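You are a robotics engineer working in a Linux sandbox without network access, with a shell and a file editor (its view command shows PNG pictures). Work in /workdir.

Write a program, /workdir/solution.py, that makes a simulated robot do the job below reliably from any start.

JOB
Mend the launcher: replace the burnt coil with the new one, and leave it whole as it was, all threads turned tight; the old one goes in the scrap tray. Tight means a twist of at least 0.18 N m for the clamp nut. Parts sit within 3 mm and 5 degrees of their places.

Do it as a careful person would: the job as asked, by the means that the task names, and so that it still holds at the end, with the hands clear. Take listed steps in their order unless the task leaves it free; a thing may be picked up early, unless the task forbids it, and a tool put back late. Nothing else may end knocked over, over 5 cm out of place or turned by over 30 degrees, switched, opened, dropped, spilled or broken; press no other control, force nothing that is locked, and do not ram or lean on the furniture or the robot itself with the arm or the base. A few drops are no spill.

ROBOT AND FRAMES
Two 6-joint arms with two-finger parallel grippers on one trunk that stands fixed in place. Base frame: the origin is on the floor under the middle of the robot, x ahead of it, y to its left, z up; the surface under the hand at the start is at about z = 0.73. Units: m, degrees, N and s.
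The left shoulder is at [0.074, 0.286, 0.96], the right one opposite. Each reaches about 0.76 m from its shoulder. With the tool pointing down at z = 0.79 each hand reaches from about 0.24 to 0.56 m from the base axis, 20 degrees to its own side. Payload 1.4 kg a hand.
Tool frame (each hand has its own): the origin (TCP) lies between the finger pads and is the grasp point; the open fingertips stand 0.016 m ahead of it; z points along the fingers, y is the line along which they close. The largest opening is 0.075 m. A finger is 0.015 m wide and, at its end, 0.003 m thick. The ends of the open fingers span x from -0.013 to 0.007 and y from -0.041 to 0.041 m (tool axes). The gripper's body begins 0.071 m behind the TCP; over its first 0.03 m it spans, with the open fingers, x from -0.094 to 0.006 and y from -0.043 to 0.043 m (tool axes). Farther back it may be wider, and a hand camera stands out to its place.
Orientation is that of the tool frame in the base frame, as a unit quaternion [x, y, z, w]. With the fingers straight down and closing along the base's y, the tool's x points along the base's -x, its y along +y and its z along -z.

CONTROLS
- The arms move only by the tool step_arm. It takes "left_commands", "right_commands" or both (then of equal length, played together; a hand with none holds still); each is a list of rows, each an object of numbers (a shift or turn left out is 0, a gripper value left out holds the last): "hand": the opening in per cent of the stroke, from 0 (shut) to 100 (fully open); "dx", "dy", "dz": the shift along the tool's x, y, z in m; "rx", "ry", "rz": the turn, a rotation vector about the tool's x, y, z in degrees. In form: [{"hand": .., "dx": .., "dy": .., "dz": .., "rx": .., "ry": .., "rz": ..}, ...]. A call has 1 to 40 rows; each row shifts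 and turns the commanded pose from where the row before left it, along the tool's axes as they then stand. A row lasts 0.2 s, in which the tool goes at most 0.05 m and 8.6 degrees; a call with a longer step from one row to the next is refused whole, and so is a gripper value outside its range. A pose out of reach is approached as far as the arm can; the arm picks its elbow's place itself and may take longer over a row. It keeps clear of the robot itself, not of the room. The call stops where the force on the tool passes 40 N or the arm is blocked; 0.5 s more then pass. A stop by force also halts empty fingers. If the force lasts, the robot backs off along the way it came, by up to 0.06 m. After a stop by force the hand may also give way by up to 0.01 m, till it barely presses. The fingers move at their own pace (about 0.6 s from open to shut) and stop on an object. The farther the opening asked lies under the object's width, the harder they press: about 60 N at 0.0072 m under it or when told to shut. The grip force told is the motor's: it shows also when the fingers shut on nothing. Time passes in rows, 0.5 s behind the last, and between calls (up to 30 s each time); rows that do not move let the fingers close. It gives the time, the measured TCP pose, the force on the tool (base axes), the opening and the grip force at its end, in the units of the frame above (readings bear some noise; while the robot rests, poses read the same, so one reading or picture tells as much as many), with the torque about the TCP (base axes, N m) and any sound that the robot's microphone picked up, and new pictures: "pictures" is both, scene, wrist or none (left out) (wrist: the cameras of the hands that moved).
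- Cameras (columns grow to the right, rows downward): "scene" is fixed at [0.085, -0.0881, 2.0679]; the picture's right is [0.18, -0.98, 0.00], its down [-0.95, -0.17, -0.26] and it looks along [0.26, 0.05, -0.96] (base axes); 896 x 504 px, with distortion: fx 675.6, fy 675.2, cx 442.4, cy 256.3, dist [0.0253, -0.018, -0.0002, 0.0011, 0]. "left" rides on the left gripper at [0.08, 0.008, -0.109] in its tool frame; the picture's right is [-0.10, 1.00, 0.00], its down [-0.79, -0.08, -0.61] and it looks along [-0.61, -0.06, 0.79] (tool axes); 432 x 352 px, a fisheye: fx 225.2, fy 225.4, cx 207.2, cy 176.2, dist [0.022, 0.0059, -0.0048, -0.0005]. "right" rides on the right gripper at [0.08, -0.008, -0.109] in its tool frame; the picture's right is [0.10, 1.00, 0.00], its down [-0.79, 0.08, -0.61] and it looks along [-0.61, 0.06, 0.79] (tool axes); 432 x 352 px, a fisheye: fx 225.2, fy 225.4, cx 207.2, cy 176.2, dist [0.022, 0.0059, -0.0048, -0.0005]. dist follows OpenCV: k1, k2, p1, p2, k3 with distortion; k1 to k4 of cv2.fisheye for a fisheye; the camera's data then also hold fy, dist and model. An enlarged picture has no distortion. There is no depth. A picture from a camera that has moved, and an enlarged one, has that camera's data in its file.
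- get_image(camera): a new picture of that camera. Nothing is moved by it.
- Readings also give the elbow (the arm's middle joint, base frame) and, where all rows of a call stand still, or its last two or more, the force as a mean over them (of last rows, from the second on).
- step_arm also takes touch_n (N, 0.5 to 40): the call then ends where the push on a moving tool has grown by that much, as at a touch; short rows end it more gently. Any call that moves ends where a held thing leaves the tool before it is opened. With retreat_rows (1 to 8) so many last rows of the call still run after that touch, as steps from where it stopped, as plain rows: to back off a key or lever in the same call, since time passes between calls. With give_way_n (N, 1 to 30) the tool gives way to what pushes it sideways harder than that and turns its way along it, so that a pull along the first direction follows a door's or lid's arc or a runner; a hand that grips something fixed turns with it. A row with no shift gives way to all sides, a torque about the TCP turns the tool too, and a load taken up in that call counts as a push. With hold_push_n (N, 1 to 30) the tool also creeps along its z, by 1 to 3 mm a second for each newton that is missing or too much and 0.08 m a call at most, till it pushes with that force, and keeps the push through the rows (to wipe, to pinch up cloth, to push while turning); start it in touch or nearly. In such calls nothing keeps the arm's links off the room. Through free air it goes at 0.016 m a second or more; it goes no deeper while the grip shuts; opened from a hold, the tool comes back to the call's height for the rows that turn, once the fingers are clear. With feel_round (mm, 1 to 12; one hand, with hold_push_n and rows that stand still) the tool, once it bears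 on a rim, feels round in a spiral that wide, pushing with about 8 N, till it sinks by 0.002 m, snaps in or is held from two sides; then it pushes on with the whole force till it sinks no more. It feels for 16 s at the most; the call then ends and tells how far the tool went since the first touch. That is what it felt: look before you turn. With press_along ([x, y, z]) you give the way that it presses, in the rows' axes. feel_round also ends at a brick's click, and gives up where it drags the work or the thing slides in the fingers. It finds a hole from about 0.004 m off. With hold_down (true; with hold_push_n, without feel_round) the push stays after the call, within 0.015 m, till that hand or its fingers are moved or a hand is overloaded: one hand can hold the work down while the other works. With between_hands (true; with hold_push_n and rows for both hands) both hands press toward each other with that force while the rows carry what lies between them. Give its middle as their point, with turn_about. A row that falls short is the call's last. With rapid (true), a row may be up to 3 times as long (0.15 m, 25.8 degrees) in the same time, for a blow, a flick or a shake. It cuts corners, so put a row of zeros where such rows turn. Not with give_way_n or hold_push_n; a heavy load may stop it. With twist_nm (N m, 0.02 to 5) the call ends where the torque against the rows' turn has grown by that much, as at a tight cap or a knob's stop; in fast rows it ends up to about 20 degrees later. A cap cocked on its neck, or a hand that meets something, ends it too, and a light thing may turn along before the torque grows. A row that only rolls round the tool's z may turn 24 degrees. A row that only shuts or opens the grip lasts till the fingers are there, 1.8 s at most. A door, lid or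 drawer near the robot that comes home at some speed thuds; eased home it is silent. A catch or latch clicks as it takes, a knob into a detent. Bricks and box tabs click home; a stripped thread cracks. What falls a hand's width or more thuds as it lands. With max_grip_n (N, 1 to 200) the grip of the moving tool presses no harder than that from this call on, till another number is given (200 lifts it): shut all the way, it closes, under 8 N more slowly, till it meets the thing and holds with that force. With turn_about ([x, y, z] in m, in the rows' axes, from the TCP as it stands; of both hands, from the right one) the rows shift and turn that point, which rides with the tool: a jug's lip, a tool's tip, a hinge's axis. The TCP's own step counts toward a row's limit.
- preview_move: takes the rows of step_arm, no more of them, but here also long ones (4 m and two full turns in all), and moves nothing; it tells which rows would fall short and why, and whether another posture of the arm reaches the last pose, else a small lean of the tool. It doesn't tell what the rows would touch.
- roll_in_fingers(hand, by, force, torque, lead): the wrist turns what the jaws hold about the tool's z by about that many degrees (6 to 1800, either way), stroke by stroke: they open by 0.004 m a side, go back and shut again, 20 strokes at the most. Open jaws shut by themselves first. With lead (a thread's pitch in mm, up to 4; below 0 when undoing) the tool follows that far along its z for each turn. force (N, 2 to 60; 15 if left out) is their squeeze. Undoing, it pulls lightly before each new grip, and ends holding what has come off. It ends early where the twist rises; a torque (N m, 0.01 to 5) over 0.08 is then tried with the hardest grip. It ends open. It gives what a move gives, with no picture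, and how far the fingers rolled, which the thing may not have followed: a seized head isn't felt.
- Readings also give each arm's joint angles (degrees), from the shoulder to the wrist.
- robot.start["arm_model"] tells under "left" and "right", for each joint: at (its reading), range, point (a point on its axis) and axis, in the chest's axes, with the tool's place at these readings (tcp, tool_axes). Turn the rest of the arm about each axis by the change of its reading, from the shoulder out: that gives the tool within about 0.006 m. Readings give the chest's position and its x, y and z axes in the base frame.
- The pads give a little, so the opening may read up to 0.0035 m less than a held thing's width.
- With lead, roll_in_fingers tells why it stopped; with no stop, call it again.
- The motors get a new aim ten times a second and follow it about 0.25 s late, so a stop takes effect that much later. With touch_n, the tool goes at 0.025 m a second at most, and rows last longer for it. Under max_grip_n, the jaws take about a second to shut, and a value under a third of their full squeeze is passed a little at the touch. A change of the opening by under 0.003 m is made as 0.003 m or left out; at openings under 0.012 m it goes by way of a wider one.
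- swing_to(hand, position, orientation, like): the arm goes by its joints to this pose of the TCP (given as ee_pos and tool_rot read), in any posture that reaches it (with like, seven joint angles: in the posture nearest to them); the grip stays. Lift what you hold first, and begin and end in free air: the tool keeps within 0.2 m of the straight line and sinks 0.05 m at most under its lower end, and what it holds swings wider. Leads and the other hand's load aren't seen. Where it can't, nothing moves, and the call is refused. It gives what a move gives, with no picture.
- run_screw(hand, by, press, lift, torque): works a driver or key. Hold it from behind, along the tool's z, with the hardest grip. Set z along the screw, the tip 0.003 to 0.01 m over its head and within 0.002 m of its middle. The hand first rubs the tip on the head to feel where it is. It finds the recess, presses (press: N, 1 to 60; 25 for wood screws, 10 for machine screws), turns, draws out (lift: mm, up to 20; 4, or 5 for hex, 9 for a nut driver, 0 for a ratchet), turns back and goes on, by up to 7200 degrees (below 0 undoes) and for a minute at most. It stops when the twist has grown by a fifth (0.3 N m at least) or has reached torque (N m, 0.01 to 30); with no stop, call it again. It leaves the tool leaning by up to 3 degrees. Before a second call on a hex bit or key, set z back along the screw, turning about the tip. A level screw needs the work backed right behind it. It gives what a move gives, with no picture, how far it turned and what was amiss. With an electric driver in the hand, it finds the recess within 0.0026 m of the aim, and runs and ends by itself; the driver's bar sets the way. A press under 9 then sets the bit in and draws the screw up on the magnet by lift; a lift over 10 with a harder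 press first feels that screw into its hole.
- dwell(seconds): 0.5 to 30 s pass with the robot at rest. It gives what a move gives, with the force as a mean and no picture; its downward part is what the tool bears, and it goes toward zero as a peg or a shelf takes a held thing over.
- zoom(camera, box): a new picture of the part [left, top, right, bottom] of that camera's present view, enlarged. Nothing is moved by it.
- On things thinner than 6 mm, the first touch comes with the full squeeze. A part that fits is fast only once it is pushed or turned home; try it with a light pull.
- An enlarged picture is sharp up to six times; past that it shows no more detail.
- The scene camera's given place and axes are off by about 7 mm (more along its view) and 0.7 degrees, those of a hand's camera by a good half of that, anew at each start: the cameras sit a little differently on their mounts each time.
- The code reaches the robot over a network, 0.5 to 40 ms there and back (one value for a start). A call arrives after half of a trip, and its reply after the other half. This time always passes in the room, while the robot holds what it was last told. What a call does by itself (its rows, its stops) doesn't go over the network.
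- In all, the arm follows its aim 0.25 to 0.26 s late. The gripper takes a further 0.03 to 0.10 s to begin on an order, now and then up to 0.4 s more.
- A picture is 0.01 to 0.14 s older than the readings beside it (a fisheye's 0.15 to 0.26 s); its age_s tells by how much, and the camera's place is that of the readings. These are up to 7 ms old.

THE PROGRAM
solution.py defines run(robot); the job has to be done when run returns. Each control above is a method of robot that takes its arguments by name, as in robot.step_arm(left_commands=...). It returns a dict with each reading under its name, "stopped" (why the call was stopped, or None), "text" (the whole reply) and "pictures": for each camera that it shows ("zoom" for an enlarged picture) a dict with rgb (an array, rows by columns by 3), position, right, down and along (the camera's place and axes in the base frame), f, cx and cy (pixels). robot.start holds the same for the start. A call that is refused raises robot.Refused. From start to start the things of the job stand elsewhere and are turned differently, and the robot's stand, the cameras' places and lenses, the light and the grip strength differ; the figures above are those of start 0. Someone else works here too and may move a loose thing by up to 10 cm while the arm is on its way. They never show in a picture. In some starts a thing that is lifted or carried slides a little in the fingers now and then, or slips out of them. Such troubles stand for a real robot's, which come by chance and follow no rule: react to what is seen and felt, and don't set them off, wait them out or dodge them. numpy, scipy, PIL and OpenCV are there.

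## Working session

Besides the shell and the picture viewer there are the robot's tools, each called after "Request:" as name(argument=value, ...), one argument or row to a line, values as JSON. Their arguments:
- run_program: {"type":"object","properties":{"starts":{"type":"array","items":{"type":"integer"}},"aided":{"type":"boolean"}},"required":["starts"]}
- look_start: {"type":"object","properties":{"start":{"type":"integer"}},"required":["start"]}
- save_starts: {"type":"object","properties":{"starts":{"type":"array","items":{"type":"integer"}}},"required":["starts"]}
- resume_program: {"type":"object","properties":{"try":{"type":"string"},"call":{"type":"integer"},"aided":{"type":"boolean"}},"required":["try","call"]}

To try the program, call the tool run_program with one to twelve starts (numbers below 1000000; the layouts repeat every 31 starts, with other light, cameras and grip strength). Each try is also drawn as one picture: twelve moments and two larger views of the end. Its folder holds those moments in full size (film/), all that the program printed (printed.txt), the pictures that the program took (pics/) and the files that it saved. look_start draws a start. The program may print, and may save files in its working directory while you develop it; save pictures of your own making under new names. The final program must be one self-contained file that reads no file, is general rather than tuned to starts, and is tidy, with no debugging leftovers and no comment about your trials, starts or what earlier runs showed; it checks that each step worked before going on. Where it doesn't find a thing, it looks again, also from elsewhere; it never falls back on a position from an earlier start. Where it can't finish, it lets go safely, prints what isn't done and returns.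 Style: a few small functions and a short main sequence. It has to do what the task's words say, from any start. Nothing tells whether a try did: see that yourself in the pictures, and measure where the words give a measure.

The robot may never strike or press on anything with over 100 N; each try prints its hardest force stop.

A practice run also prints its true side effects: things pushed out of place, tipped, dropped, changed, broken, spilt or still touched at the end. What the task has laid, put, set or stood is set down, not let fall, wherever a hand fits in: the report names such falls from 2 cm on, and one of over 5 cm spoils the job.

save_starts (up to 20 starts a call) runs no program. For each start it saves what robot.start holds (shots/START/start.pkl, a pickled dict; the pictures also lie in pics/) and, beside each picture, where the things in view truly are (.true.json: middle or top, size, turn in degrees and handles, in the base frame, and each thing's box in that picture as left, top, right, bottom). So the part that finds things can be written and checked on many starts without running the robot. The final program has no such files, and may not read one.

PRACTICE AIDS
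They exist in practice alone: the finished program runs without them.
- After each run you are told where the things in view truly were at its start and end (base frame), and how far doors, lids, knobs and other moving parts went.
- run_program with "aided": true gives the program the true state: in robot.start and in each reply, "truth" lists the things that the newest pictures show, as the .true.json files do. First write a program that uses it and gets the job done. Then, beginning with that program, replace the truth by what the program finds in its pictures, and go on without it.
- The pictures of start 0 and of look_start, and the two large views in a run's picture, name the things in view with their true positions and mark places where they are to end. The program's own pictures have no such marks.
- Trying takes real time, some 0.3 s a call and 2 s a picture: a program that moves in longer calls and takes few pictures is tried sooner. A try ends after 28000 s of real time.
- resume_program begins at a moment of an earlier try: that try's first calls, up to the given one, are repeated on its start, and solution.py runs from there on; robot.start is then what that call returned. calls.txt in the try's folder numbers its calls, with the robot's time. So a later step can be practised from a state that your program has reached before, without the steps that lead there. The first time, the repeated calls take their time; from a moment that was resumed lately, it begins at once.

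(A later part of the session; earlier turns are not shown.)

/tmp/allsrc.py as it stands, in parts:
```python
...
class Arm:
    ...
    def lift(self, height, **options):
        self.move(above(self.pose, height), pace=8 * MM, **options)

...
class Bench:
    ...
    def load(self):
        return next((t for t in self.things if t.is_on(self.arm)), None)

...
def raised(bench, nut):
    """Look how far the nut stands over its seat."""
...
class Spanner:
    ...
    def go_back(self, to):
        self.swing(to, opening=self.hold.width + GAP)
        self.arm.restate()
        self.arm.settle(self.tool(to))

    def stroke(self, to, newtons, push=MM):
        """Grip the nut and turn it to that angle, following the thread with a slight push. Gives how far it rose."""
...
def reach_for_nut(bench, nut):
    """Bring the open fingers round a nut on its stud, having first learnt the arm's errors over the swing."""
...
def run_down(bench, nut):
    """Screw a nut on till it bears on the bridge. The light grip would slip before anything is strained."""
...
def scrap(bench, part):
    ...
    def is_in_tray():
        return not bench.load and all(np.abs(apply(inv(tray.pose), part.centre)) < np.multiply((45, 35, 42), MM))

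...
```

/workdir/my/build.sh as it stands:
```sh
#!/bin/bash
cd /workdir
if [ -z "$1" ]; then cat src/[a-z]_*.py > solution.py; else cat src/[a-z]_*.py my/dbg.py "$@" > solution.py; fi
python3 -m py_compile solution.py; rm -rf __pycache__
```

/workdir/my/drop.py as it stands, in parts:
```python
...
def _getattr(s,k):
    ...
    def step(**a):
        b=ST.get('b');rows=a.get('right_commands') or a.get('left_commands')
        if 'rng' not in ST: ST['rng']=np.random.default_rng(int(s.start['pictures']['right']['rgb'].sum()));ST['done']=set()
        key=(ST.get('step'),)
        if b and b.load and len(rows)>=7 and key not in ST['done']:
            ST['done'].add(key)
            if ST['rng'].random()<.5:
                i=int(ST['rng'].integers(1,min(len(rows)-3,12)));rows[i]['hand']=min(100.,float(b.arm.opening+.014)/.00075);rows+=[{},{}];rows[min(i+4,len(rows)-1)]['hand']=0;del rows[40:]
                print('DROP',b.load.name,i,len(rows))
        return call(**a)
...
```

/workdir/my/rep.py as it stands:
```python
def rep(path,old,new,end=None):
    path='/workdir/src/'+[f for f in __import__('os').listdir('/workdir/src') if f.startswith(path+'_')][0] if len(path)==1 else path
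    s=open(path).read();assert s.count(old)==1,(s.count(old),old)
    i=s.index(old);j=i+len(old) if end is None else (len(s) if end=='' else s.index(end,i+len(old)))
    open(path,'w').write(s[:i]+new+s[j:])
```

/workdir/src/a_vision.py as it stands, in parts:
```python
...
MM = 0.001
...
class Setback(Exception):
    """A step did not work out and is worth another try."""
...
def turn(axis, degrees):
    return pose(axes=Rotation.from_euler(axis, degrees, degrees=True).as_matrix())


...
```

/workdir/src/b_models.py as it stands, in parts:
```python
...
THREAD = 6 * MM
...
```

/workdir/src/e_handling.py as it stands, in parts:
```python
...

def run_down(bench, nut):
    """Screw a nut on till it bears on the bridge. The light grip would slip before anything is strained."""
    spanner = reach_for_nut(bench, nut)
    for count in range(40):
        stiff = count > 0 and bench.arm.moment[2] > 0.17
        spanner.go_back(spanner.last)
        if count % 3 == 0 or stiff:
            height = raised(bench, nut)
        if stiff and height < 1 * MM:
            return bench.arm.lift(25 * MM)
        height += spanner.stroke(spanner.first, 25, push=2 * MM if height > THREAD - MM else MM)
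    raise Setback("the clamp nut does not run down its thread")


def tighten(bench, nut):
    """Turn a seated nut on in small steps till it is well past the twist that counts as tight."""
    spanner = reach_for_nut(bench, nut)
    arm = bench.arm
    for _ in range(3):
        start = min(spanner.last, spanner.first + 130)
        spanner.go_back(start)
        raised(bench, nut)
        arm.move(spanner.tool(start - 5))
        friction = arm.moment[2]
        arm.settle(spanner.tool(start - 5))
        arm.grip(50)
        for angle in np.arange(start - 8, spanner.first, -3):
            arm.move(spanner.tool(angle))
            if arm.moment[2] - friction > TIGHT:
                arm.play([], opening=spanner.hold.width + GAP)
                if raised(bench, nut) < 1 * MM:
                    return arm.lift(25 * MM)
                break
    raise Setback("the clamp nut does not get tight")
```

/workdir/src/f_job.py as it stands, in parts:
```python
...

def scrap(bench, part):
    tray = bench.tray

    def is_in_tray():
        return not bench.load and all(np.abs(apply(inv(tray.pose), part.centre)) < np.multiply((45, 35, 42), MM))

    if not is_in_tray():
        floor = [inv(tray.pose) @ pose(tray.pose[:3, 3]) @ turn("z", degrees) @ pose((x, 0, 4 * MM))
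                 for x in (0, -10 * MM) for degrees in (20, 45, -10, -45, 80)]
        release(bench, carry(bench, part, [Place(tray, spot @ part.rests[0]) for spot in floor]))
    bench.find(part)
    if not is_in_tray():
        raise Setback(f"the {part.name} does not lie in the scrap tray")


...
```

```bash
cd /workdir/my; PYTHONPATH=.:$PYTHONPATH python3 - <<'E'
from rep import rep
rep('e','def run_down(bench, nut):','''def run_down(bench, nut):
    """Screw a nut on till it bears on the bridge, feeling for that in short steps over the last turn."""
    spanner, stiff = reach_for_nut(bench, nut), False
    for count in range(40):
        spanner.go_back(spanner.last)
        if count % 3 == 0 or stiff:
            height = raised(bench, nut)
        if stiff and height < 1 * MM:
            return bench.arm.lift(25 * MM)
        for angle in np.linspace(spanner.last, spanner.first, 2 if height > 1.5 * MM else 11)[1:]:
            height += spanner.stroke(angle, 25, push=2 * MM if height > THREAD - MM else MM)
            stiff = bench.arm.moment[2] > 0.17
            if stiff:
                break
    raise Setback("the clamp nut does not run down its thread")


''','def tighten')
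rep('f','''    if not is_in_tray():
        floor''','''    if bench.setbacks < 4 or not is_in_tray():
        floor''')
rep('f','''def scrap(bench, part):
''','''def scrap(bench, part):
    """Set a part down in the tray. One that has fallen in is set down anew if it can be."""
''')
s=open('drop.py').read()
s=s.replace("if b and b.load and len(rows)>=7 and key not in ST['done']:","if b and b.load and 'coil' in b.load.name and len(rows)>=7 and ST['done'].count(key)<3:").replace("ST['done']=set()","ST['done']=[]").replace("ST['done'].add(key)","ST['done'].append(key)").replace("<.5:","<.85:").replace("min(len(rows)-3,12)","len(rows)")
open('dropc.py','w').write(s)
E
cat dropc.py; cd ..; grep -n "\] r .*g=2[0-9]" runs/029_start136/log.txt | awk '{for(i=1;i<=NF;i++) if($i ~ /^w=/) printf "%s ", $(i-1)}' | tr -d ']' ; echo; grep -n "\] r .*g=2[0-9]" runs/029_start126/log.txt | awk '{for(i=1;i<=NF;i++) if($i ~ /^w=/) printf "%s ", $(i-1)}' | tr -d ']'
```

```text
# ---- practice: open the fingers on the way, to exercise the recovery
_ga=Spy.__getattr__
def _getattr(s,k):
    call=_ga(s,k)
    if k!='step_arm': return call
    def step(**a):
        b=ST.get('b');rows=a.get('right_commands') or a.get('left_commands')
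        if 'rng' not in ST: ST['rng']=np.random.default_rng(int(s.start['pictures']['right']['rgb'].sum()));ST['done']=[]
        key=(ST.get('step'),)
        if b and b.load and 'coil' in b.load.name and len(rows)>=7 and ST['done'].count(key)<3:
            ST['done'].append(key)
            if ST['rng'].random()<.85:
                i=int(ST['rng'].integers(1,len(rows)));rows[i]['hand']=min(100.,float(b.arm.opening+.014)/.00075);rows+=[{},{}];rows[min(i+4,len(rows)-1)]['hand']=0;del rows[40:]
                print('DROP',b.load.name,i,len(rows))
        return call(**a)
    return step
Spy.__getattr__=_getattr
_persist=persist
def persist(bench,step,*t):
    ST['step']=ST.get('step',0)+1;return _persist(bench,step,*t)
-0.02  -0.07 -0.07 -0.04 -0.07 -0.04  -0.04 -0.06 -0.02 -0.01  -0.01 -0.05  -0.03  -0.01  -0.04 -0.04 -0.03 -0.07 -0.05 -0.06 -0.06 -0.08 -0.05 -0.05  -0.04 0.01 -0.02  0.01 0.01 0.01 -0.05 0.05 0.03 0.02 0.07 0.06 0.01 0.07 0.06 0.03 0.04 0.03  0.38 0.07 0.06 0.04 0.03 0.07 0.05 0.05 0.02 0.02 0.02 0.06 0.17 0.31 
-0.02 -0.04 -0.07 -0.04 -0.06 -0.01 -0.04 -0.08 -0.01 -0.03 0.01 -0.04  -0.02 0.04  -0.05 -0.04 -0.02 -0.08 -0.04 -0.05  -0.04 -0.11 -0.09 -0.05 -0.05  -0.02  0.01 -0.01 0.01 -0.01 -0.02 -0.01 -0.04 0.09 0.02 0.07 0.03  0.06 0.05 0.05 0.02 0.02 0.06 0.04 0.31 0.07 0.05 0.01 0.02  -0.03 0.05 0.01 0.08 0.06 0.11 0.06 0.37 
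```

```bash
cd /workdir; sed -i 's/stiff = bench.arm.moment\[2\] > 0.17/stiff = bench.arm.moment[2] > 0.2/; s/^    for _ in range(3):$/    for _ in range(4):/' src/e_handling.py; grep -n "range(4)" src/e_handling.py; my/build.sh my/dropc.py
```

```text
76:    for margin, detours in [(AMPLE, 0), *itertools.product((1.0, 0.3), range(4))]:
358:    for _ in range(4):
```

Request:
run_program(
  starts=[155,159,163,165,170,172,174,179,181,182,183,185],
  aided=true,
)

```text
start 155: the program ran to its end; ended at 1693 s after 1141 calls; force stops 0; side effects: none; picture: runs/030_start155/film.png
truly, at the start (base frame, m): new coil middle [0.36, 0.171, 0.755], turned 72.0 degrees; clamp bridge middle [0.46, -0.17, 0.802], turned -90.0 degrees; clamp nut middle [0.414, -0.17, 0.804], turned -90.0 degrees; clamp nut middle [0.506, -0.17, 0.804], turned -90.0 degrees; burnt coil middle [0.46, -0.17, 0.765], turned -90.0 degrees; scrap tray top [0.486, 0.105, 0.736], turned -106.0 degrees; scrap tray middle [0.486, 0.105, 0.746], turned -106.0 degrees; red plug middle [0.285, 0.264, 0.738], turned 179.0 degrees; blue plug middle [0.242, 0.249, 0.738], turned 179.0 degrees; launcher base middle [0.46, -0.17, 0.768], turned -90.0 degrees; yellow plug middle [0.201, 0.267, 0.738], turned 1.0 degrees; black plug middle [0.33, 0.409, 0.738], turned 1.0 degrees; can capacitor middle [0.512, -0.503, 0.767], turned -120.0 degrees
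truly, at the end (base frame, m): new coil middle [0.46, -0.17, 0.765], turned -90.0 degrees; clamp bridge middle [0.461, -0.17, 0.802], turned -90.0 degrees; clamp nut middle [0.414, -0.17, 0.804], turned -30.0 degrees; clamp nut middle [0.506, -0.17, 0.804], turned -152.0 degrees; burnt coil middle [0.494, 0.11, 0.759], turned -70.0 degrees; scrap tray top [0.486, 0.105, 0.736], turned -106.0 degrees; black plug middle [0.33, 0.409, 0.738], turned 1.0 degrees; red plug middle [0.285, 0.264, 0.738], turned 179.0 degrees; yellow plug middle [0.201, 0.267, 0.738], turned 1.0 degrees; blue plug middle [0.242, 0.249, 0.738], turned 179.0 degrees; can capacitor middle [0.512, -0.503, 0.767], turned -120.0 degrees; black bus bar middle [0.44, -0.65, 0.745], turned 89.0 degrees; can capacitor middle [0.512, -0.579, 0.767], turned -65.0 degrees; launcher base middle [0.46, -0.17, 0.768], turned -90.0 degrees; can capacitor middle [0.598, -0.507, 0.767], turned -50.0 degrees; can capacitor middle [0.597, -0.577, 0.767], turned -102.0 degrees
Trying again: the new coil is not where it was.
DROP new coil 9 19
Trying again: the new coil is not seen in the fingers.
DROP new coil 9 21
Trying again: the new coil is not seen in the fingers.
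DROP new coil 11 16
Trying again: the new coil is not seen in the fingers.
The launcher is mended.

start 159: the program ran to its end; ended at 2314 s after 1573 calls; force stops 0; side effects: none; picture: runs/030_start159/film.png
truly, at the start (base frame, m): new coil middle [0.423, 0.15, 0.755], turned -139.0 degrees; clamp bridge middle [0.46, -0.02, 0.802], turned -90.0 degrees; clamp nut middle [0.414, -0.02, 0.804], turned -90.0 degrees; clamp nut middle [0.506, -0.02, 0.804], turned -90.0 degrees; burnt coil middle [0.46, -0.02, 0.765], turned -90.0 degrees; scrap tray top [0.281, 0.11, 0.736], turned -142.0 degrees; scrap tray middle [0.281, 0.11, 0.746], turned -142.0 degrees; black bus bar middle [0.44, -0.5, 0.745], turned 89.0 degrees; launcher base middle [0.46, -0.02, 0.768], turned -90.0 degrees; can capacitor middle [0.512, -0.429, 0.767], turned -65.0 degrees; can capacitor middle [0.512, -0.353, 0.767], turned -120.0 degrees; blue plug middle [0.242, 0.399, 0.738], turned 179.0 degrees; red plug middle [0.285, 0.414, 0.738], turned 179.0 degrees; yellow plug middle [0.201, 0.417, 0.738], turned 1.0 degrees; can capacitor middle [0.597, -0.427, 0.767], turned -102.0 degrees; can capacitor middle [0.598, -0.357, 0.767], turned -50.0 degrees
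truly, at the end (base frame, m): new coil middle [0.459, -0.021, 0.765], turned -90.0 degrees; clamp bridge middle [0.456, -0.037, 0.802], turned -110.0 degrees; clamp nut middle [0.413, -0.021, 0.804], turned -51.0 degrees; clamp nut middle [0.505, -0.02, 0.804], turned -73.0 degrees; burnt coil middle [0.245, 0.097, 0.759], turned 170.0 degrees; scrap tray top [0.245, 0.097, 0.736], turned -107.0 degrees; red plug middle [0.285, 0.414, 0.738], turned 179.0 degrees; blue plug middle [0.242, 0.399, 0.738], turned 179.0 degrees; yellow plug middle [0.201, 0.417, 0.738], turned 1.0 degrees; black plug middle [0.33, 0.559, 0.738], turned 1.0 degrees; black bus bar middle [0.44, -0.5, 0.745], turned 89.0 degrees; can capacitor middle [0.512, -0.429, 0.767], turned -65.0 degrees; can capacitor middle [0.512, -0.353, 0.767], turned -120.0 degrees; can capacitor middle [0.597, -0.427, 0.767], turned -102.0 degrees; can capacitor middle [0.598, -0.357, 0.767], turned -50.0 degrees; scrap tray middle [0.245, 0.097, 0.746], turned -107.0 degrees
DROP burnt coil 1 29
Trying again: the burnt coil is not seen in the fingers.
DROP burnt coil 8 29
Trying again: the burnt coil is not seen in the fingers.
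DROP burnt coil 6 18
Trying again: the burnt coil is not seen in the fingers.
Trying again: the scrap tray is not where it was.
Trying again: the scrap tray is not where it was.
DROP new coil 7 21
Trying again: the new coil is not seen in the fingers.
DROP new coil 1 16
Trying again: the new coil is not seen in the fingers.
DROP new coil 4 16
Trying again: the new coil is not seen in the fingers.
Trying again: the clamp nut can no longer be gripped as planned.
Trying again: the fingers met something on their way to the clamp nut.
The launcher is mended.

start 163: the program ran to its end; ended at 1922 s after 1322 calls; force stops 0; side effects: none; picture: runs/030_start163/film.png
truly, at the start (base frame, m): new coil middle [0.396, 0.189, 0.755], turned -25.0 degrees; clamp bridge middle [0.51, -0.07, 0.802], turned -90.0 degrees; clamp nut middle [0.464, -0.07, 0.804], turned -90.0 degrees; clamp nut middle [0.556, -0.07, 0.804], turned -90.0 degrees; burnt coil middle [0.51, -0.07, 0.765], turned -90.0 degrees; scrap tray top [0.301, 0.056, 0.736], turned -117.0 degrees; scrap tray middle [0.301, 0.056, 0.746], turned -117.0 degrees; launcher base middle [0.51, -0.07, 0.768], turned -90.0 degrees; blue plug middle [0.292, 0.349, 0.738], turned 179.0 degrees; yellow plug middle [0.251, 0.367, 0.738], turned 1.0 degrees; red plug middle [0.335, 0.364, 0.738], turned 179.0 degrees; can capacitor middle [0.562, -0.403, 0.767], turned -120.0 degrees
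truly, at the end (base frame, m): new coil middle [0.51, -0.07, 0.765], turned -90.0 degrees; clamp bridge middle [0.51, -0.07, 0.802], turned -90.0 degrees; clamp nut middle [0.464, -0.07, 0.804], turned -159.0 degrees; clamp nut middle [0.556, -0.07, 0.804], turned -88.0 degrees; burnt coil middle [0.302, 0.059, 0.759], turned -45.0 degrees; scrap tray top [0.301, 0.057, 0.736], turned -117.0 degrees; yellow plug middle [0.251, 0.367, 0.738], turned 1.0 degrees; blue plug middle [0.292, 0.349, 0.738], turned 179.0 degrees; red plug middle [0.335, 0.364, 0.738], turned 179.0 degrees; black plug middle [0.38, 0.509, 0.738], turned 1.0 degrees; black bus bar middle [0.49, -0.55, 0.745], turned 89.0 degrees; can capacitor middle [0.562, -0.403, 0.767], turned -120.0 degrees; can capacitor middle [0.562, -0.479, 0.767], turned -65.0 degrees; scrap tray middle [0.301, 0.057, 0.746], turned -117.0 degrees; can capacitor middle [0.648, -0.407, 0.767], turned -50.0 degrees
DROP burnt coil 8 22
Trying again: the burnt coil is not seen in the fingers.
Trying again: the burnt coil is not where it was.
DROP burnt coil 11 16
Trying again: the burnt coil is not seen in the fingers.
Trying again: the new coil did not go down into its place.
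The launcher is mended.

start 165: the program ran to its end; ended at 1827 s after 1210 calls; force stops 0; side effects: none; picture: runs/030_start165/film.png
truly, at the start (base frame, m): new coil middle [0.306, 0.103, 0.755], turned 115.0 degrees; clamp bridge middle [0.46, -0.07, 0.802], turned -90.0 degrees; clamp nut middle [0.414, -0.07, 0.804], turned -90.0 degrees; clamp nut middle [0.506, -0.07, 0.804], turned -90.0 degrees; burnt coil middle [0.46, -0.07, 0.765], turned -90.0 degrees; scrap tray top [0.471, 0.183, 0.736], turned -88.0 degrees; scrap tray middle [0.471, 0.183, 0.746], turned -88.0 degrees; launcher base middle [0.46, -0.07, 0.768], turned -90.0 degrees; black bus bar middle [0.44, -0.55, 0.745], turned 89.0 degrees; blue plug middle [0.242, 0.349, 0.738], turned 179.0 degrees; red plug middle [0.285, 0.364, 0.738], turned 179.0 degrees; can capacitor middle [0.512, -0.479, 0.767], turned -65.0 degrees; can capacitor middle [0.512, -0.403, 0.767], turned -120.0 degrees; yellow plug middle [0.201, 0.367, 0.738], turned 1.0 degrees; leaflet middle [0.697, 0.019, 0.863], turned -91.0 degrees; can capacitor middle [0.597, -0.477, 0.767], turned -102.0 degrees
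truly, at the end (base frame, m): new coil middle [0.46, -0.071, 0.765], turned 90.0 degrees; clamp bridge middle [0.46, -0.07, 0.802], turned -90.0 degrees; clamp nut middle [0.414, -0.071, 0.804], turned -154.0 degrees; clamp nut middle [0.506, -0.07, 0.804], turned -56.0 degrees; burnt coil middle [0.472, 0.179, 0.759], turned -44.0 degrees; scrap tray top [0.47, 0.174, 0.736], turned -86.0 degrees; red plug middle [0.285, 0.364, 0.738], turned 179.0 degrees; blue plug middle [0.242, 0.349, 0.738], turned 179.0 degrees; yellow plug middle [0.201, 0.367, 0.738], turned 1.0 degrees; black plug middle [0.33, 0.509, 0.738], turned 1.0 degrees; black bus bar middle [0.44, -0.55, 0.745], turned 89.0 degrees; can capacitor middle [0.512, -0.403, 0.767], turned -120.0 degrees; can capacitor middle [0.512, -0.479, 0.767], turned -65.0 degrees; scrap tray middle [0.47, 0.174, 0.746], turned -86.0 degrees; can capacitor middle [0.598, -0.407, 0.767], turned -50.0 degrees; can capacitor middle [0.597, -0.477, 0.767], turned -102.0 degrees
DROP burnt coil 12 26
Trying again: the burnt coil is not seen in the fingers.
DROP burnt coil 1 17
Trying again: the burnt coil is not seen in the fingers.
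DROP burnt coil 12 17
Trying again: the burnt coil is not seen in the fingers.
DROP new coil 7 19
Trying again: the new coil is not seen in the fingers.
The launcher is mended.

start 170: the program ran to its end; ended at 2147 s after 1409 calls; force stops 0; side effects: none; picture: runs/030_start170/film.png
truly, at the start (base frame, m): new coil middle [0.283, 0.26, 0.754], turned -115.0 degrees; clamp bridge middle [0.51, -0.07, 0.802], turned -90.0 degrees; clamp nut middle [0.464, -0.07, 0.804], turned -90.0 degrees; clamp nut middle [0.556, -0.07, 0.804], turned -90.0 degrees; burnt coil middle [0.51, -0.07, 0.765], turned -90.0 degrees; scrap tray top [0.333, -0.015, 0.736], turned 78.0 degrees; scrap tray middle [0.333, -0.015, 0.746], turned 78.0 degrees; blue plug middle [0.292, 0.349, 0.738], turned 179.0 degrees; red plug middle [0.335, 0.364, 0.738], turned 179.0 degrees; launcher base middle [0.51, -0.07, 0.768], turned -90.0 degrees; yellow plug middle [0.251, 0.367, 0.738], turned 1.0 degrees; can capacitor middle [0.562, -0.403, 0.767], turned -120.0 degrees
truly, at the end (base frame, m): new coil middle [0.51, -0.07, 0.765], turned 90.0 degrees; clamp bridge middle [0.51, -0.069, 0.802], turned -90.0 degrees; clamp nut middle [0.464, -0.07, 0.804], turned 71.0 degrees; clamp nut middle [0.556, -0.07, 0.804], turned -116.0 degrees; burnt coil middle [0.316, -0.014, 0.759], turned -58.0 degrees; scrap tray top [0.311, -0.015, 0.736], turned 86.0 degrees; yellow plug middle [0.251, 0.367, 0.738], turned 1.0 degrees; blue plug middle [0.292, 0.349, 0.738], turned 179.0 degrees; red plug middle [0.335, 0.364, 0.738], turned 179.0 degrees; black plug middle [0.38, 0.509, 0.738], turned 1.0 degrees; black bus bar middle [0.49, -0.55, 0.745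], turned 89.0 degrees; can capacitor middle [0.562, -0.403, 0.767], turned -120.0 degrees; can capacitor middle [0.562, -0.479, 0.767], turned -65.0 degrees; can capacitor middle [0.648, -0.407, 0.767], turned -50.0 degrees; can capacitor middle [0.647, -0.477, 0.767], turned -102.0 degrees
DROP burnt coil 5 22
Trying again: the burnt coil is not seen in the fingers.
DROP burnt coil 3 23
Trying again: the burnt coil is not seen in the fingers.
DROP burnt coil 8 23
Trying again: the burnt coil is not seen in the fingers.
DROP new coil 11 14
Trying again: the new coil is not seen in the fingers.
DROP new coil 7 19
Trying again: the new coil is not seen in the fingers.
DROP new coil 30 33
Trying again: the new coil is not seen in the fingers.
The launcher is mended.

start 172: the program ran to its end; ended at 1645 s after 1094 calls; force stops 0; side effects: none; picture: runs/030_start172/film.png
truly, at the start (base frame, m): new coil middle [0.274, -0.075, 0.755], turned 40.0 degrees; clamp bridge middle [0.46, -0.22, 0.802], turned -90.0 degrees; clamp nut middle [0.414, -0.22, 0.804], turned -90.0 degrees; clamp nut middle [0.506, -0.22, 0.804], turned -90.0 degrees; burnt coil middle [0.46, -0.22, 0.765], turned -90.0 degrees; scrap tray top [0.423, 0.02, 0.736], turned -162.0 degrees; scrap tray middle [0.423, 0.02, 0.746], turned -162.0 degrees; launcher base middle [0.46, -0.22, 0.768], turned -90.0 degrees; blue plug middle [0.242, 0.199, 0.738], turned 179.0 degrees; red plug middle [0.285, 0.214, 0.738], turned 179.0 degrees; yellow plug middle [0.201, 0.217, 0.738], turned 1.0 degrees; can capacitor middle [0.512, -0.553, 0.767], turned -120.0 degrees; black plug middle [0.33, 0.359, 0.738], turned 1.0 degrees; can capacitor middle [0.512, -0.629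, 0.767], turned -65.0 degrees; can capacitor middle [0.598, -0.557, 0.767], turned -50.0 degrees
truly, at the end (base frame, m): new coil middle [0.459, -0.219, 0.765], turned 90.0 degrees; clamp bridge middle [0.459, -0.22, 0.802], turned -90.0 degrees; clamp nut middle [0.413, -0.22, 0.804], turned -89.0 degrees; clamp nut middle [0.505, -0.22, 0.804], turned -108.0 degrees; burnt coil middle [0.426, 0.022, 0.759], turned 111.0 degrees; scrap tray top [0.423, 0.02, 0.736], turned -162.0 degrees; black plug middle [0.33, 0.359, 0.738], turned 1.0 degrees; red plug middle [0.285, 0.214, 0.738], turned 179.0 degrees; yellow plug middle [0.201, 0.217, 0.738], turned 1.0 degrees; blue plug middle [0.242, 0.199, 0.738], turned 179.0 degrees; can capacitor middle [0.512, -0.553, 0.767], turned -120.0 degrees; launcher base middle [0.459, -0.22, 0.768], turned -90.0 degrees; can capacitor middle [0.512, -0.629, 0.767], turned -65.0 degrees; black bus bar middle [0.44, -0.7, 0.745], turned 89.0 degrees; can capacitor middle [0.598, -0.557, 0.767], turned -50.0 degrees; can capacitor middle [0.597, -0.627, 0.767], turned -102.0 degrees
DROP burnt coil 12 19
Trying again: the burnt coil is not seen in the fingers.
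DROP burnt coil 10 28
Trying again: the burnt coil is not seen in the fingers.
DROP new coil 6 29
Trying again: the new coil is not seen in the fingers.
Trying again: the clamp bridge is not where it was.
The launcher is mended.

start 174: the program ran to its end; ended at 1231 s after 870 calls; force stops 0; side effects: none; picture: runs/030_start174/film.png
truly, at the start (base frame, m): new coil middle [0.46, 0.243, 0.755], turned -37.0 degrees; clamp bridge middle [0.46, -0.07, 0.802], turned -90.0 degrees; clamp nut middle [0.414, -0.07, 0.804], turned -90.0 degrees; clamp nut middle [0.506, -0.07, 0.804], turned -90.0 degrees; burnt coil middle [0.46, -0.07, 0.765], turned -90.0 degrees; scrap tray top [0.413, 0.141, 0.736], turned 179.0 degrees; black bus bar middle [0.44, -0.55, 0.745], turned 89.0 degrees; scrap tray middle [0.413, 0.141, 0.746], turned 179.0 degrees; can capacitor middle [0.512, -0.479, 0.767], turned -65.0 degrees; can capacitor middle [0.512, -0.403, 0.767], turned -120.0 degrees; blue plug middle [0.242, 0.349, 0.738], turned 179.0 degrees; red plug middle [0.285, 0.364, 0.738], turned 179.0 degrees; yellow plug middle [0.201, 0.367, 0.738], turned 1.0 degrees; can capacitor middle [0.597, -0.477, 0.767], turned -102.0 degrees; can capacitor middle [0.598, -0.407, 0.767], turned -50.0 degrees; launcher base middle [0.46, -0.07, 0.768], turned -90.0 degrees
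truly, at the end (base frame, m): new coil middle [0.46, 0.243, 0.755], turned -37.0 degrees; clamp bridge middle [0.399, -0.252, 0.745], turned -87.0 degrees; clamp nut middle [0.338, -0.106, 0.741], turned -135.0 degrees; clamp nut middle [0.342, -0.169, 0.741], turned -33.0 degrees; burnt coil middle [0.522, -0.247, 0.754], turned -176.0 degrees; scrap tray top [0.412, 0.147, 0.736], turned -179.0 degrees; yellow plug middle [0.201, 0.367, 0.738], turned 1.0 degrees; blue plug middle [0.242, 0.349, 0.738], turned 179.0 degrees; red plug middle [0.285, 0.364, 0.738], turned 179.0 degrees; black plug middle [0.33, 0.509, 0.738], turned 1.0 degrees; black bus bar middle [0.44, -0.55, 0.745], turned 89.0 degrees; can capacitor middle [0.512, -0.403, 0.767], turned -125.0 degrees; can capacitor middle [0.512, -0.479, 0.767], turned -65.0 degrees; can capacitor middle [0.598, -0.407, 0.767], turned -50.0 degrees; can capacitor middle [0.597, -0.477, 0.767], turned -102.0 degrees; scrap tray middle [0.412, 0.147, 0.746], turned -179.0 degrees
DROP burnt coil 14 26
Trying again: the burnt coil is not seen in the fingers.
DROP burnt coil 7 40
Trying again: the burnt coil is not seen in the fingers.
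Trying again: the burnt coil did not go down into its place.
Trying again: the burnt coil cannot be put down as it lies in the fingers.
Trying again: the burnt coil did not go down into its place.
Trying again: the burnt coil did not go down into its place.
Trying again: the burnt coil did not go down into its place.
Trying again: the burnt coil did not go down into its place.
Trying again: the burnt coil did not go down into its place.
Trying again: the burnt coil did not go down into its place.
Trying again: the burnt coil did not go down into its place.
Trying again: the burnt coil did not go down into its place.
Stopped: it failed twelve times. Not done: put the burnt coil in the scrap tray; seat the new coil; put the clamp bridge back; screw on the far clamp nut; screw on the near clamp nut; tighten the near clamp nut; tighten the far clamp nut.

start 179: the program ran to its end; ended at 1691 s after 1144 calls; force stops 0; side effects: none; picture: runs/030_start179/film.png
truly, at the start (base frame, m): new coil middle [0.236, 0.132, 0.755], turned 72.0 degrees; clamp bridge middle [0.46, -0.02, 0.802], turned -90.0 degrees; clamp nut middle [0.414, -0.02, 0.804], turned -90.0 degrees; clamp nut middle [0.506, -0.02, 0.804], turned -90.0 degrees; burnt coil middle [0.46, -0.02, 0.765], turned -90.0 degrees; scrap tray top [0.483, 0.183, 0.736], turned 110.0 degrees; scrap tray middle [0.483, 0.183, 0.746], turned 110.0 degrees; red plug middle [0.285, 0.414, 0.738], turned 179.0 degrees; blue plug middle [0.242, 0.399, 0.738], turned 179.0 degrees; yellow plug middle [0.201, 0.417, 0.738], turned 1.0 degrees; launcher base middle [0.46, -0.02, 0.768], turned -90.0 degrees; black plug middle [0.33, 0.559, 0.738], turned 1.0 degrees; leaflet middle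 [0.718, 0.081, 0.863], turned -100.0 degrees; can capacitor middle [0.512, -0.353, 0.767], turned -120.0 degrees
truly, at the end (base frame, m): new coil middle [0.46, -0.02, 0.765], turned -90.0 degrees; clamp bridge middle [0.46, -0.02, 0.802], turned -90.0 degrees; clamp nut middle [0.413, -0.021, 0.804], turned -45.0 degrees; clamp nut middle [0.505, -0.02, 0.804], turned -129.0 degrees; burnt coil middle [0.484, 0.183, 0.759], turned -72.0 degrees; scrap tray top [0.483, 0.182, 0.736], turned 110.0 degrees; red plug middle [0.285, 0.414, 0.738], turned 179.0 degrees; blue plug middle [0.242, 0.399, 0.738], turned 179.0 degrees; yellow plug middle [0.201, 0.417, 0.738], turned 1.0 degrees; black plug middle [0.33, 0.559, 0.738], turned 1.0 degrees; black bus bar middle [0.44, -0.5, 0.745], turned 89.0 degrees; can capacitor middle [0.512, -0.429, 0.767], turned -65.0 degrees; can capacitor middle [0.512, -0.353, 0.767], turned -120.0 degrees; scrap tray middle [0.483, 0.182, 0.746], turned 110.0 degrees; can capacitor middle [0.597, -0.427, 0.767], turned -102.0 degrees; can capacitor middle [0.598, -0.357, 0.767], turned -50.0 degrees
DROP burnt coil 17 25
Trying again: the burnt coil is not seen in the fingers.
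The launcher is mended.

start 181: the program ran to its end; ended at 1226 s after 888 calls; force stops 0; side effects: bl nut0 on the floor; picture: runs/030_start181/film.png
truly, at the start (base frame, m): new coil middle [0.38, 0.125, 0.755], turned -19.0 degrees; clamp bridge middle [0.46, -0.12, 0.802], turned -90.0 degrees; clamp nut middle [0.414, -0.12, 0.804], turned -90.0 degrees; clamp nut middle [0.506, -0.12, 0.804], turned -90.0 degrees; burnt coil middle [0.46, -0.12, 0.765], turned -90.0 degrees; scrap tray top [0.281, -0.021, 0.736], turned -96.0 degrees; scrap tray middle [0.281, -0.021, 0.746], turned -96.0 degrees; launcher base middle [0.46, -0.12, 0.768], turned -90.0 degrees; blue plug middle [0.242, 0.299, 0.738], turned 179.0 degrees; red plug middle [0.285, 0.314, 0.738], turned 179.0 degrees; yellow plug middle [0.201, 0.317, 0.738], turned 1.0 degrees; can capacitor middle [0.512, -0.453, 0.767], turned -120.0 degrees; can capacitor middle [0.512, -0.529, 0.767], turned -65.0 degrees; can capacitor middle [0.598, -0.457, 0.767], turned -50.0 degrees; leaflet middle [0.7, -0.17, 0.863], turned -90.0 degrees; black bus bar middle [0.44, -0.6, 0.745], turned 89.0 degrees
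truly, at the end (base frame, m): new coil middle [0.38, 0.125, 0.755], turned -19.0 degrees; clamp bridge middle [0.398, -0.301, 0.745], turned -87.0 degrees; clamp nut middle [-0.613, 1.346, 0.014], turned -90.0 degrees; clamp nut middle [0.341, -0.217, 0.741], turned 2.0 degrees; burnt coil middle [0.522, -0.296, 0.754], turned -176.0 degrees; scrap tray top [0.271, -0.021, 0.736], turned -102.0 degrees; black plug middle [0.33, 0.459, 0.738], turned 1.0 degrees; red plug middle [0.285, 0.314, 0.738], turned 179.0 degrees; yellow plug middle [0.201, 0.317, 0.738], turned 1.0 degrees; blue plug middle [0.242, 0.299, 0.738], turned 179.0 degrees; can capacitor middle [0.509, -0.451, 0.767], turned -126.0 degrees; black bus bar middle [0.44, -0.6, 0.745], turned 89.0 degrees; can capacitor middle [0.512, -0.529, 0.767], turned -65.0 degrees; can capacitor middle [0.598, -0.457, 0.767], turned -50.0 degrees; can capacitor middle [0.597, -0.527, 0.767], turned -102.0 degrees; launcher base middle [0.46, -0.12, 0.768], turned -90.0 degrees
DROP burnt coil 9 29
Trying again: the burnt coil is not seen in the fingers.
DROP burnt coil 20 37
Trying again: the burnt coil is not seen in the fingers.
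DROP burnt coil 18 40
Trying again: the burnt coil is not seen in the fingers.
Trying again: the burnt coil did not go down into its place.
Trying again: the burnt coil did not go down into its place.
Trying again: the burnt coil did not go down into its place.
Trying again: the burnt coil did not go down into its place.
Trying again: the burnt coil did not go down into its place.
Trying again: the burnt coil did not go down into its place.
Trying again: the burnt coil did not go down into its place.
Trying again: the burnt coil did not go down into its place.
Trying again: the burnt coil did not go down into its place.
Stopped: it failed twelve times. Not done: put the burnt coil in the scrap tray; seat the new coil; put the clamp bridge back; screw on the far clamp nut; screw on the near clamp nut; tighten the near clamp nut; tighten the far clamp nut.

start 182: the program ran to its end; ended at 1835 s after 1219 calls; force stops 0; side effects: none; picture: runs/030_start182/film.png
truly, at the start (base frame, m): new coil middle [0.302, 0.234, 0.755], turned 145.0 degrees; clamp bridge middle [0.51, -0.07, 0.802], turned -90.0 degrees; clamp nut middle [0.464, -0.07, 0.804], turned -90.0 degrees; clamp nut middle [0.556, -0.07, 0.804], turned -90.0 degrees; burnt coil middle [0.51, -0.07, 0.765], turned -90.0 degrees; scrap tray top [0.467, 0.194, 0.736], turned 112.0 degrees; scrap tray middle [0.467, 0.194, 0.746], turned 112.0 degrees; launcher base middle [0.51, -0.07, 0.768], turned -90.0 degrees; blue plug middle [0.292, 0.349, 0.738], turned 179.0 degrees; red plug middle [0.335, 0.364, 0.738], turned 179.0 degrees; yellow plug middle [0.251, 0.367, 0.738], turned 1.0 degrees; can capacitor middle [0.562, -0.403, 0.767], turned -120.0 degrees
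truly, at the end (base frame, m): new coil middle [0.51, -0.07, 0.765], turned 90.0 degrees; clamp bridge middle [0.509, -0.07, 0.802], turned -90.0 degrees; clamp nut middle [0.463, -0.071, 0.804], turned -156.0 degrees; clamp nut middle [0.555, -0.07, 0.804], turned -142.0 degrees; burnt coil middle [0.473, 0.2, 0.759], turned -45.0 degrees; scrap tray top [0.467, 0.194, 0.736], turned 112.0 degrees; yellow plug middle [0.251, 0.367, 0.738], turned 1.0 degrees; blue plug middle [0.292, 0.349, 0.738], turned 179.0 degrees; red plug middle [0.335, 0.364, 0.738], turned 179.0 degrees; black plug middle [0.38, 0.509, 0.738], turned 1.0 degrees; black bus bar middle [0.49, -0.55, 0.745], turned 89.0 degrees; can capacitor middle [0.562, -0.403, 0.767], turned -120.0 degrees; can capacitor middle [0.562, -0.479, 0.767], turned -65.0 degrees; scrap tray middle [0.467, 0.194, 0.746], turned 112.0 degrees; can capacitor middle [0.648, -0.407, 0.767], turned -50.0 degrees; can capacitor middle [0.647, -0.477, 0.767], turned -102.0 degrees
DROP burnt coil 25 28
Trying again: the burnt coil is not seen in the fingers.
DROP new coil 13 36
Trying again: the new coil is not seen in the fingers.
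DROP new coil 11 17
Trying again: the right arm: stopped in row 4 (right hand): the held thing left the tool.
DROP new coil 9 17
Trying again: the right arm: stopped in row 4 (right hand): the held thing left the tool.
The launcher is mended.

start 183: the program ran to its end; ended at 1681 s after 1150 calls; force stops 0; side effects: none; picture: runs/030_start183/film.png
truly, at the start (base frame, m): new coil middle [0.259, -0.087, 0.755], turned 48.0 degrees; clamp bridge middle [0.46, -0.12, 0.802], turned -90.0 degrees; clamp nut middle [0.414, -0.12, 0.804], turned -90.0 degrees; clamp nut middle [0.506, -0.12, 0.804], turned -90.0 degrees; burnt coil middle [0.46, -0.12, 0.765], turned -90.0 degrees; scrap tray top [0.461, 0.106, 0.736], turned -116.0 degrees; scrap tray middle [0.461, 0.106, 0.746], turned -116.0 degrees; launcher base middle [0.46, -0.12, 0.768], turned -90.0 degrees; blue plug middle [0.242, 0.299, 0.738], turned 179.0 degrees; red plug middle [0.285, 0.314, 0.738], turned 179.0 degrees; yellow plug middle [0.201, 0.317, 0.738], turned 1.0 degrees; can capacitor middle [0.512, -0.453, 0.767], turned -120.0 degrees; can capacitor middle [0.512, -0.529, 0.767], turned -65.0 degrees; can capacitor middle [0.598, -0.457, 0.767], turned -50.0 degrees; black bus bar middle [0.44, -0.6, 0.745], turned 89.0 degrees
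truly, at the end (base frame, m): new coil middle [0.461, -0.12, 0.765], turned -90.0 degrees; clamp bridge middle [0.461, -0.119, 0.802], turned -90.0 degrees; clamp nut middle [0.415, -0.12, 0.804], turned -99.0 degrees; clamp nut middle [0.507, -0.12, 0.804], turned -32.0 degrees; burnt coil middle [0.464, 0.108, 0.759], turned 106.0 degrees; scrap tray top [0.459, 0.106, 0.736], turned -117.0 degrees; black plug middle [0.33, 0.459, 0.738], turned 1.0 degrees; red plug middle [0.285, 0.314, 0.738], turned 179.0 degrees; blue plug middle [0.242, 0.299, 0.738], turned 179.0 degrees; yellow plug middle [0.201, 0.317, 0.738], turned 1.0 degrees; can capacitor middle [0.512, -0.453, 0.767], turned -120.0 degrees; black bus bar middle [0.44, -0.6, 0.745], turned 89.0 degrees; can capacitor middle [0.512, -0.529, 0.767], turned -65.0 degrees; can capacitor middle [0.598, -0.457, 0.767], turned -50.0 degrees; scrap tray middle [0.459, 0.106, 0.746], turned -117.0 degrees; can capacitor middle [0.597, -0.527, 0.767], turned -102.0 degrees
DROP burnt coil 16 24
Trying again: the burnt coil is not seen in the fingers.
DROP burnt coil 18 40
Trying again: the burnt coil is not seen in the fingers.
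Trying again: the burnt coil is not where it was.
DROP burnt coil 15 34
Trying again: the burnt coil is not seen in the fingers.
Trying again: the burnt coil does not lie in the scrap tray.
The launcher is mended.

start 185: the program ran to its end; ended at 1892 s after 1320 calls; force stops 0; side effects: none; picture: runs/030_start185/film.png
truly, at the start (base frame, m): new coil middle [0.327, -0.14, 0.755], turned 171.0 degrees; clamp bridge middle [0.46, -0.12, 0.802], turned -90.0 degrees; clamp nut middle [0.414, -0.12, 0.804], turned -90.0 degrees; clamp nut middle [0.506, -0.12, 0.804], turned -90.0 degrees; burnt coil middle [0.46, -0.12, 0.765], turned -90.0 degrees; scrap tray top [0.266, 0.011, 0.736], turned -71.0 degrees; scrap tray middle [0.266, 0.011, 0.746], turned -71.0 degrees; launcher base middle [0.46, -0.12, 0.768], turned -90.0 degrees; can capacitor middle [0.512, -0.453, 0.767], turned -120.0 degrees; blue plug middle [0.242, 0.299, 0.738], turned 179.0 degrees; can capacitor middle [0.512, -0.529, 0.767], turned -65.0 degrees; can capacitor middle [0.598, -0.457, 0.767], turned -50.0 degrees; red plug middle [0.285, 0.314, 0.738], turned 179.0 degrees; yellow plug middle [0.201, 0.317, 0.738], turned 1.0 degrees; black bus bar middle [0.44, -0.6, 0.745], turned 89.0 degrees; can capacitor middle [0.597, -0.527, 0.767], turned -102.0 degrees
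truly, at the end (base frame, m): new coil middle [0.46, -0.12, 0.765], turned 90.0 degrees; clamp bridge middle [0.461, -0.12, 0.802], turned -90.0 degrees; clamp nut middle [0.414, -0.12, 0.804], turned 74.0 degrees; clamp nut middle [0.506, -0.121, 0.804], turned -28.0 degrees; burnt coil middle [0.276, 0.007, 0.759], turned 108.0 degrees; scrap tray top [0.262, 0.01, 0.736], turned -73.0 degrees; black plug middle [0.33, 0.459, 0.738], turned 1.0 degrees; red plug middle [0.285, 0.314, 0.738], turned 179.0 degrees; yellow plug middle [0.201, 0.317, 0.738], turned 1.0 degrees; blue plug middle [0.242, 0.299, 0.738], turned 179.0 degrees; can capacitor middle [0.512, -0.453, 0.767], turned -120.0 degrees; black bus bar middle [0.44, -0.6, 0.745], turned 89.0 degrees; can capacitor middle [0.512, -0.529, 0.767], turned -65.0 degrees; can capacitor middle [0.598, -0.457, 0.767], turned -50.0 degrees; can capacitor middle [0.597, -0.527, 0.767], turned -102.0 degrees; launcher base middle [0.46, -0.12, 0.768], turned -90.0 degrees
DROP burnt coil 20 29
Trying again: the burnt coil is not seen in the fingers.
DROP burnt coil 6 40
Trying again: the burnt coil is not seen in the fingers.
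DROP new coil 5 22
Trying again: the new coil is not seen in the fingers.
DROP new coil 4 22
Trying again: the new coil is not seen in the fingers.
DROP new coil 3 23
Trying again: the new coil is not seen in the fingers.
Trying again: the clamp nut did not go down into its place.
The launcher is mended.
```

```bash
cd /workdir; cat my/l.sh my/s.sh my/t.sh; grep -n "^persist\|^PRINT" runs/030_start159/log.txt | cut -c1-110 | tail -12
```

```text
#!/bin/bash
# l.sh run a b [filter]: log lines for calls a..b ; filter s = no moves
awk -v a=$2 -v b=$3 '{ if (match($0,/\[[0-9]+\]/)) n=substr($0,RSTART+1,RLENGTH-2)+0; if (n>=a && n<=b) print }' /workdir/runs/$1/log.txt | if [ "$4" = s ]; then grep -v '^   '; else cat; fi | sed 's/  */ /g; s/\[ /[/g; s/ \]/]/g' | cut -c1-${W:-200}
#!/bin/bash
# short log: s.sh run a b [s]
W=400 /workdir/my/l.sh "$@" | sed 's/ t=[0-9]*//; s/ g=[0-9.]* *$//; s/ m=\[[^]]*\]//; s/ f=[0-9]* [0-9.]*s//; s/ n=1 / /; s/\(lag=\[[^ ]* [^ ]* [^ ]*\)[^]]*\]/\1]/; /see.*launcher/s/ at .*//' | cut -c1-${W:-170}
#!/bin/bash
# terse log without moves: t.sh run a b
W=400 /workdir/my/l.sh $1 $2 $3 s | sed 's/ d=\[[^]]*\]//; s/ f=[0-9]* [0-9.]*s//; /see.*launcher/s/ at .*//; s/, (\[[^]]*0.804\], [^)]*)//; s/(\[[^]]*0.804\], [^)]*), //; s/clamp //; s/Trying again: //' | cut -c1-${W:-150}
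780:PRINT [742] Trying again: the new coil is not seen in the fingers.
820:PRINT [779] DROP new coil 4 16
824:PRINT [783] Trying again: the new coil is not seen in the fingers.
902:persist[861] install clamp bridge
979:persist[938] screw_on clamp nut
1036:PRINT [994] Trying again: the clamp nut can no longer be gripped as planned.
1059:PRINT [1014] Trying again: the fingers met something on their way to the clamp nut.
1366:persist[1311] screw_on clamp nut
1548:persist[1488] tighten clamp nut
1590:persist[1529] tighten clamp nut
1633:PRINT [1571] The launcher is mended.
1634:persist[1571] leave
```

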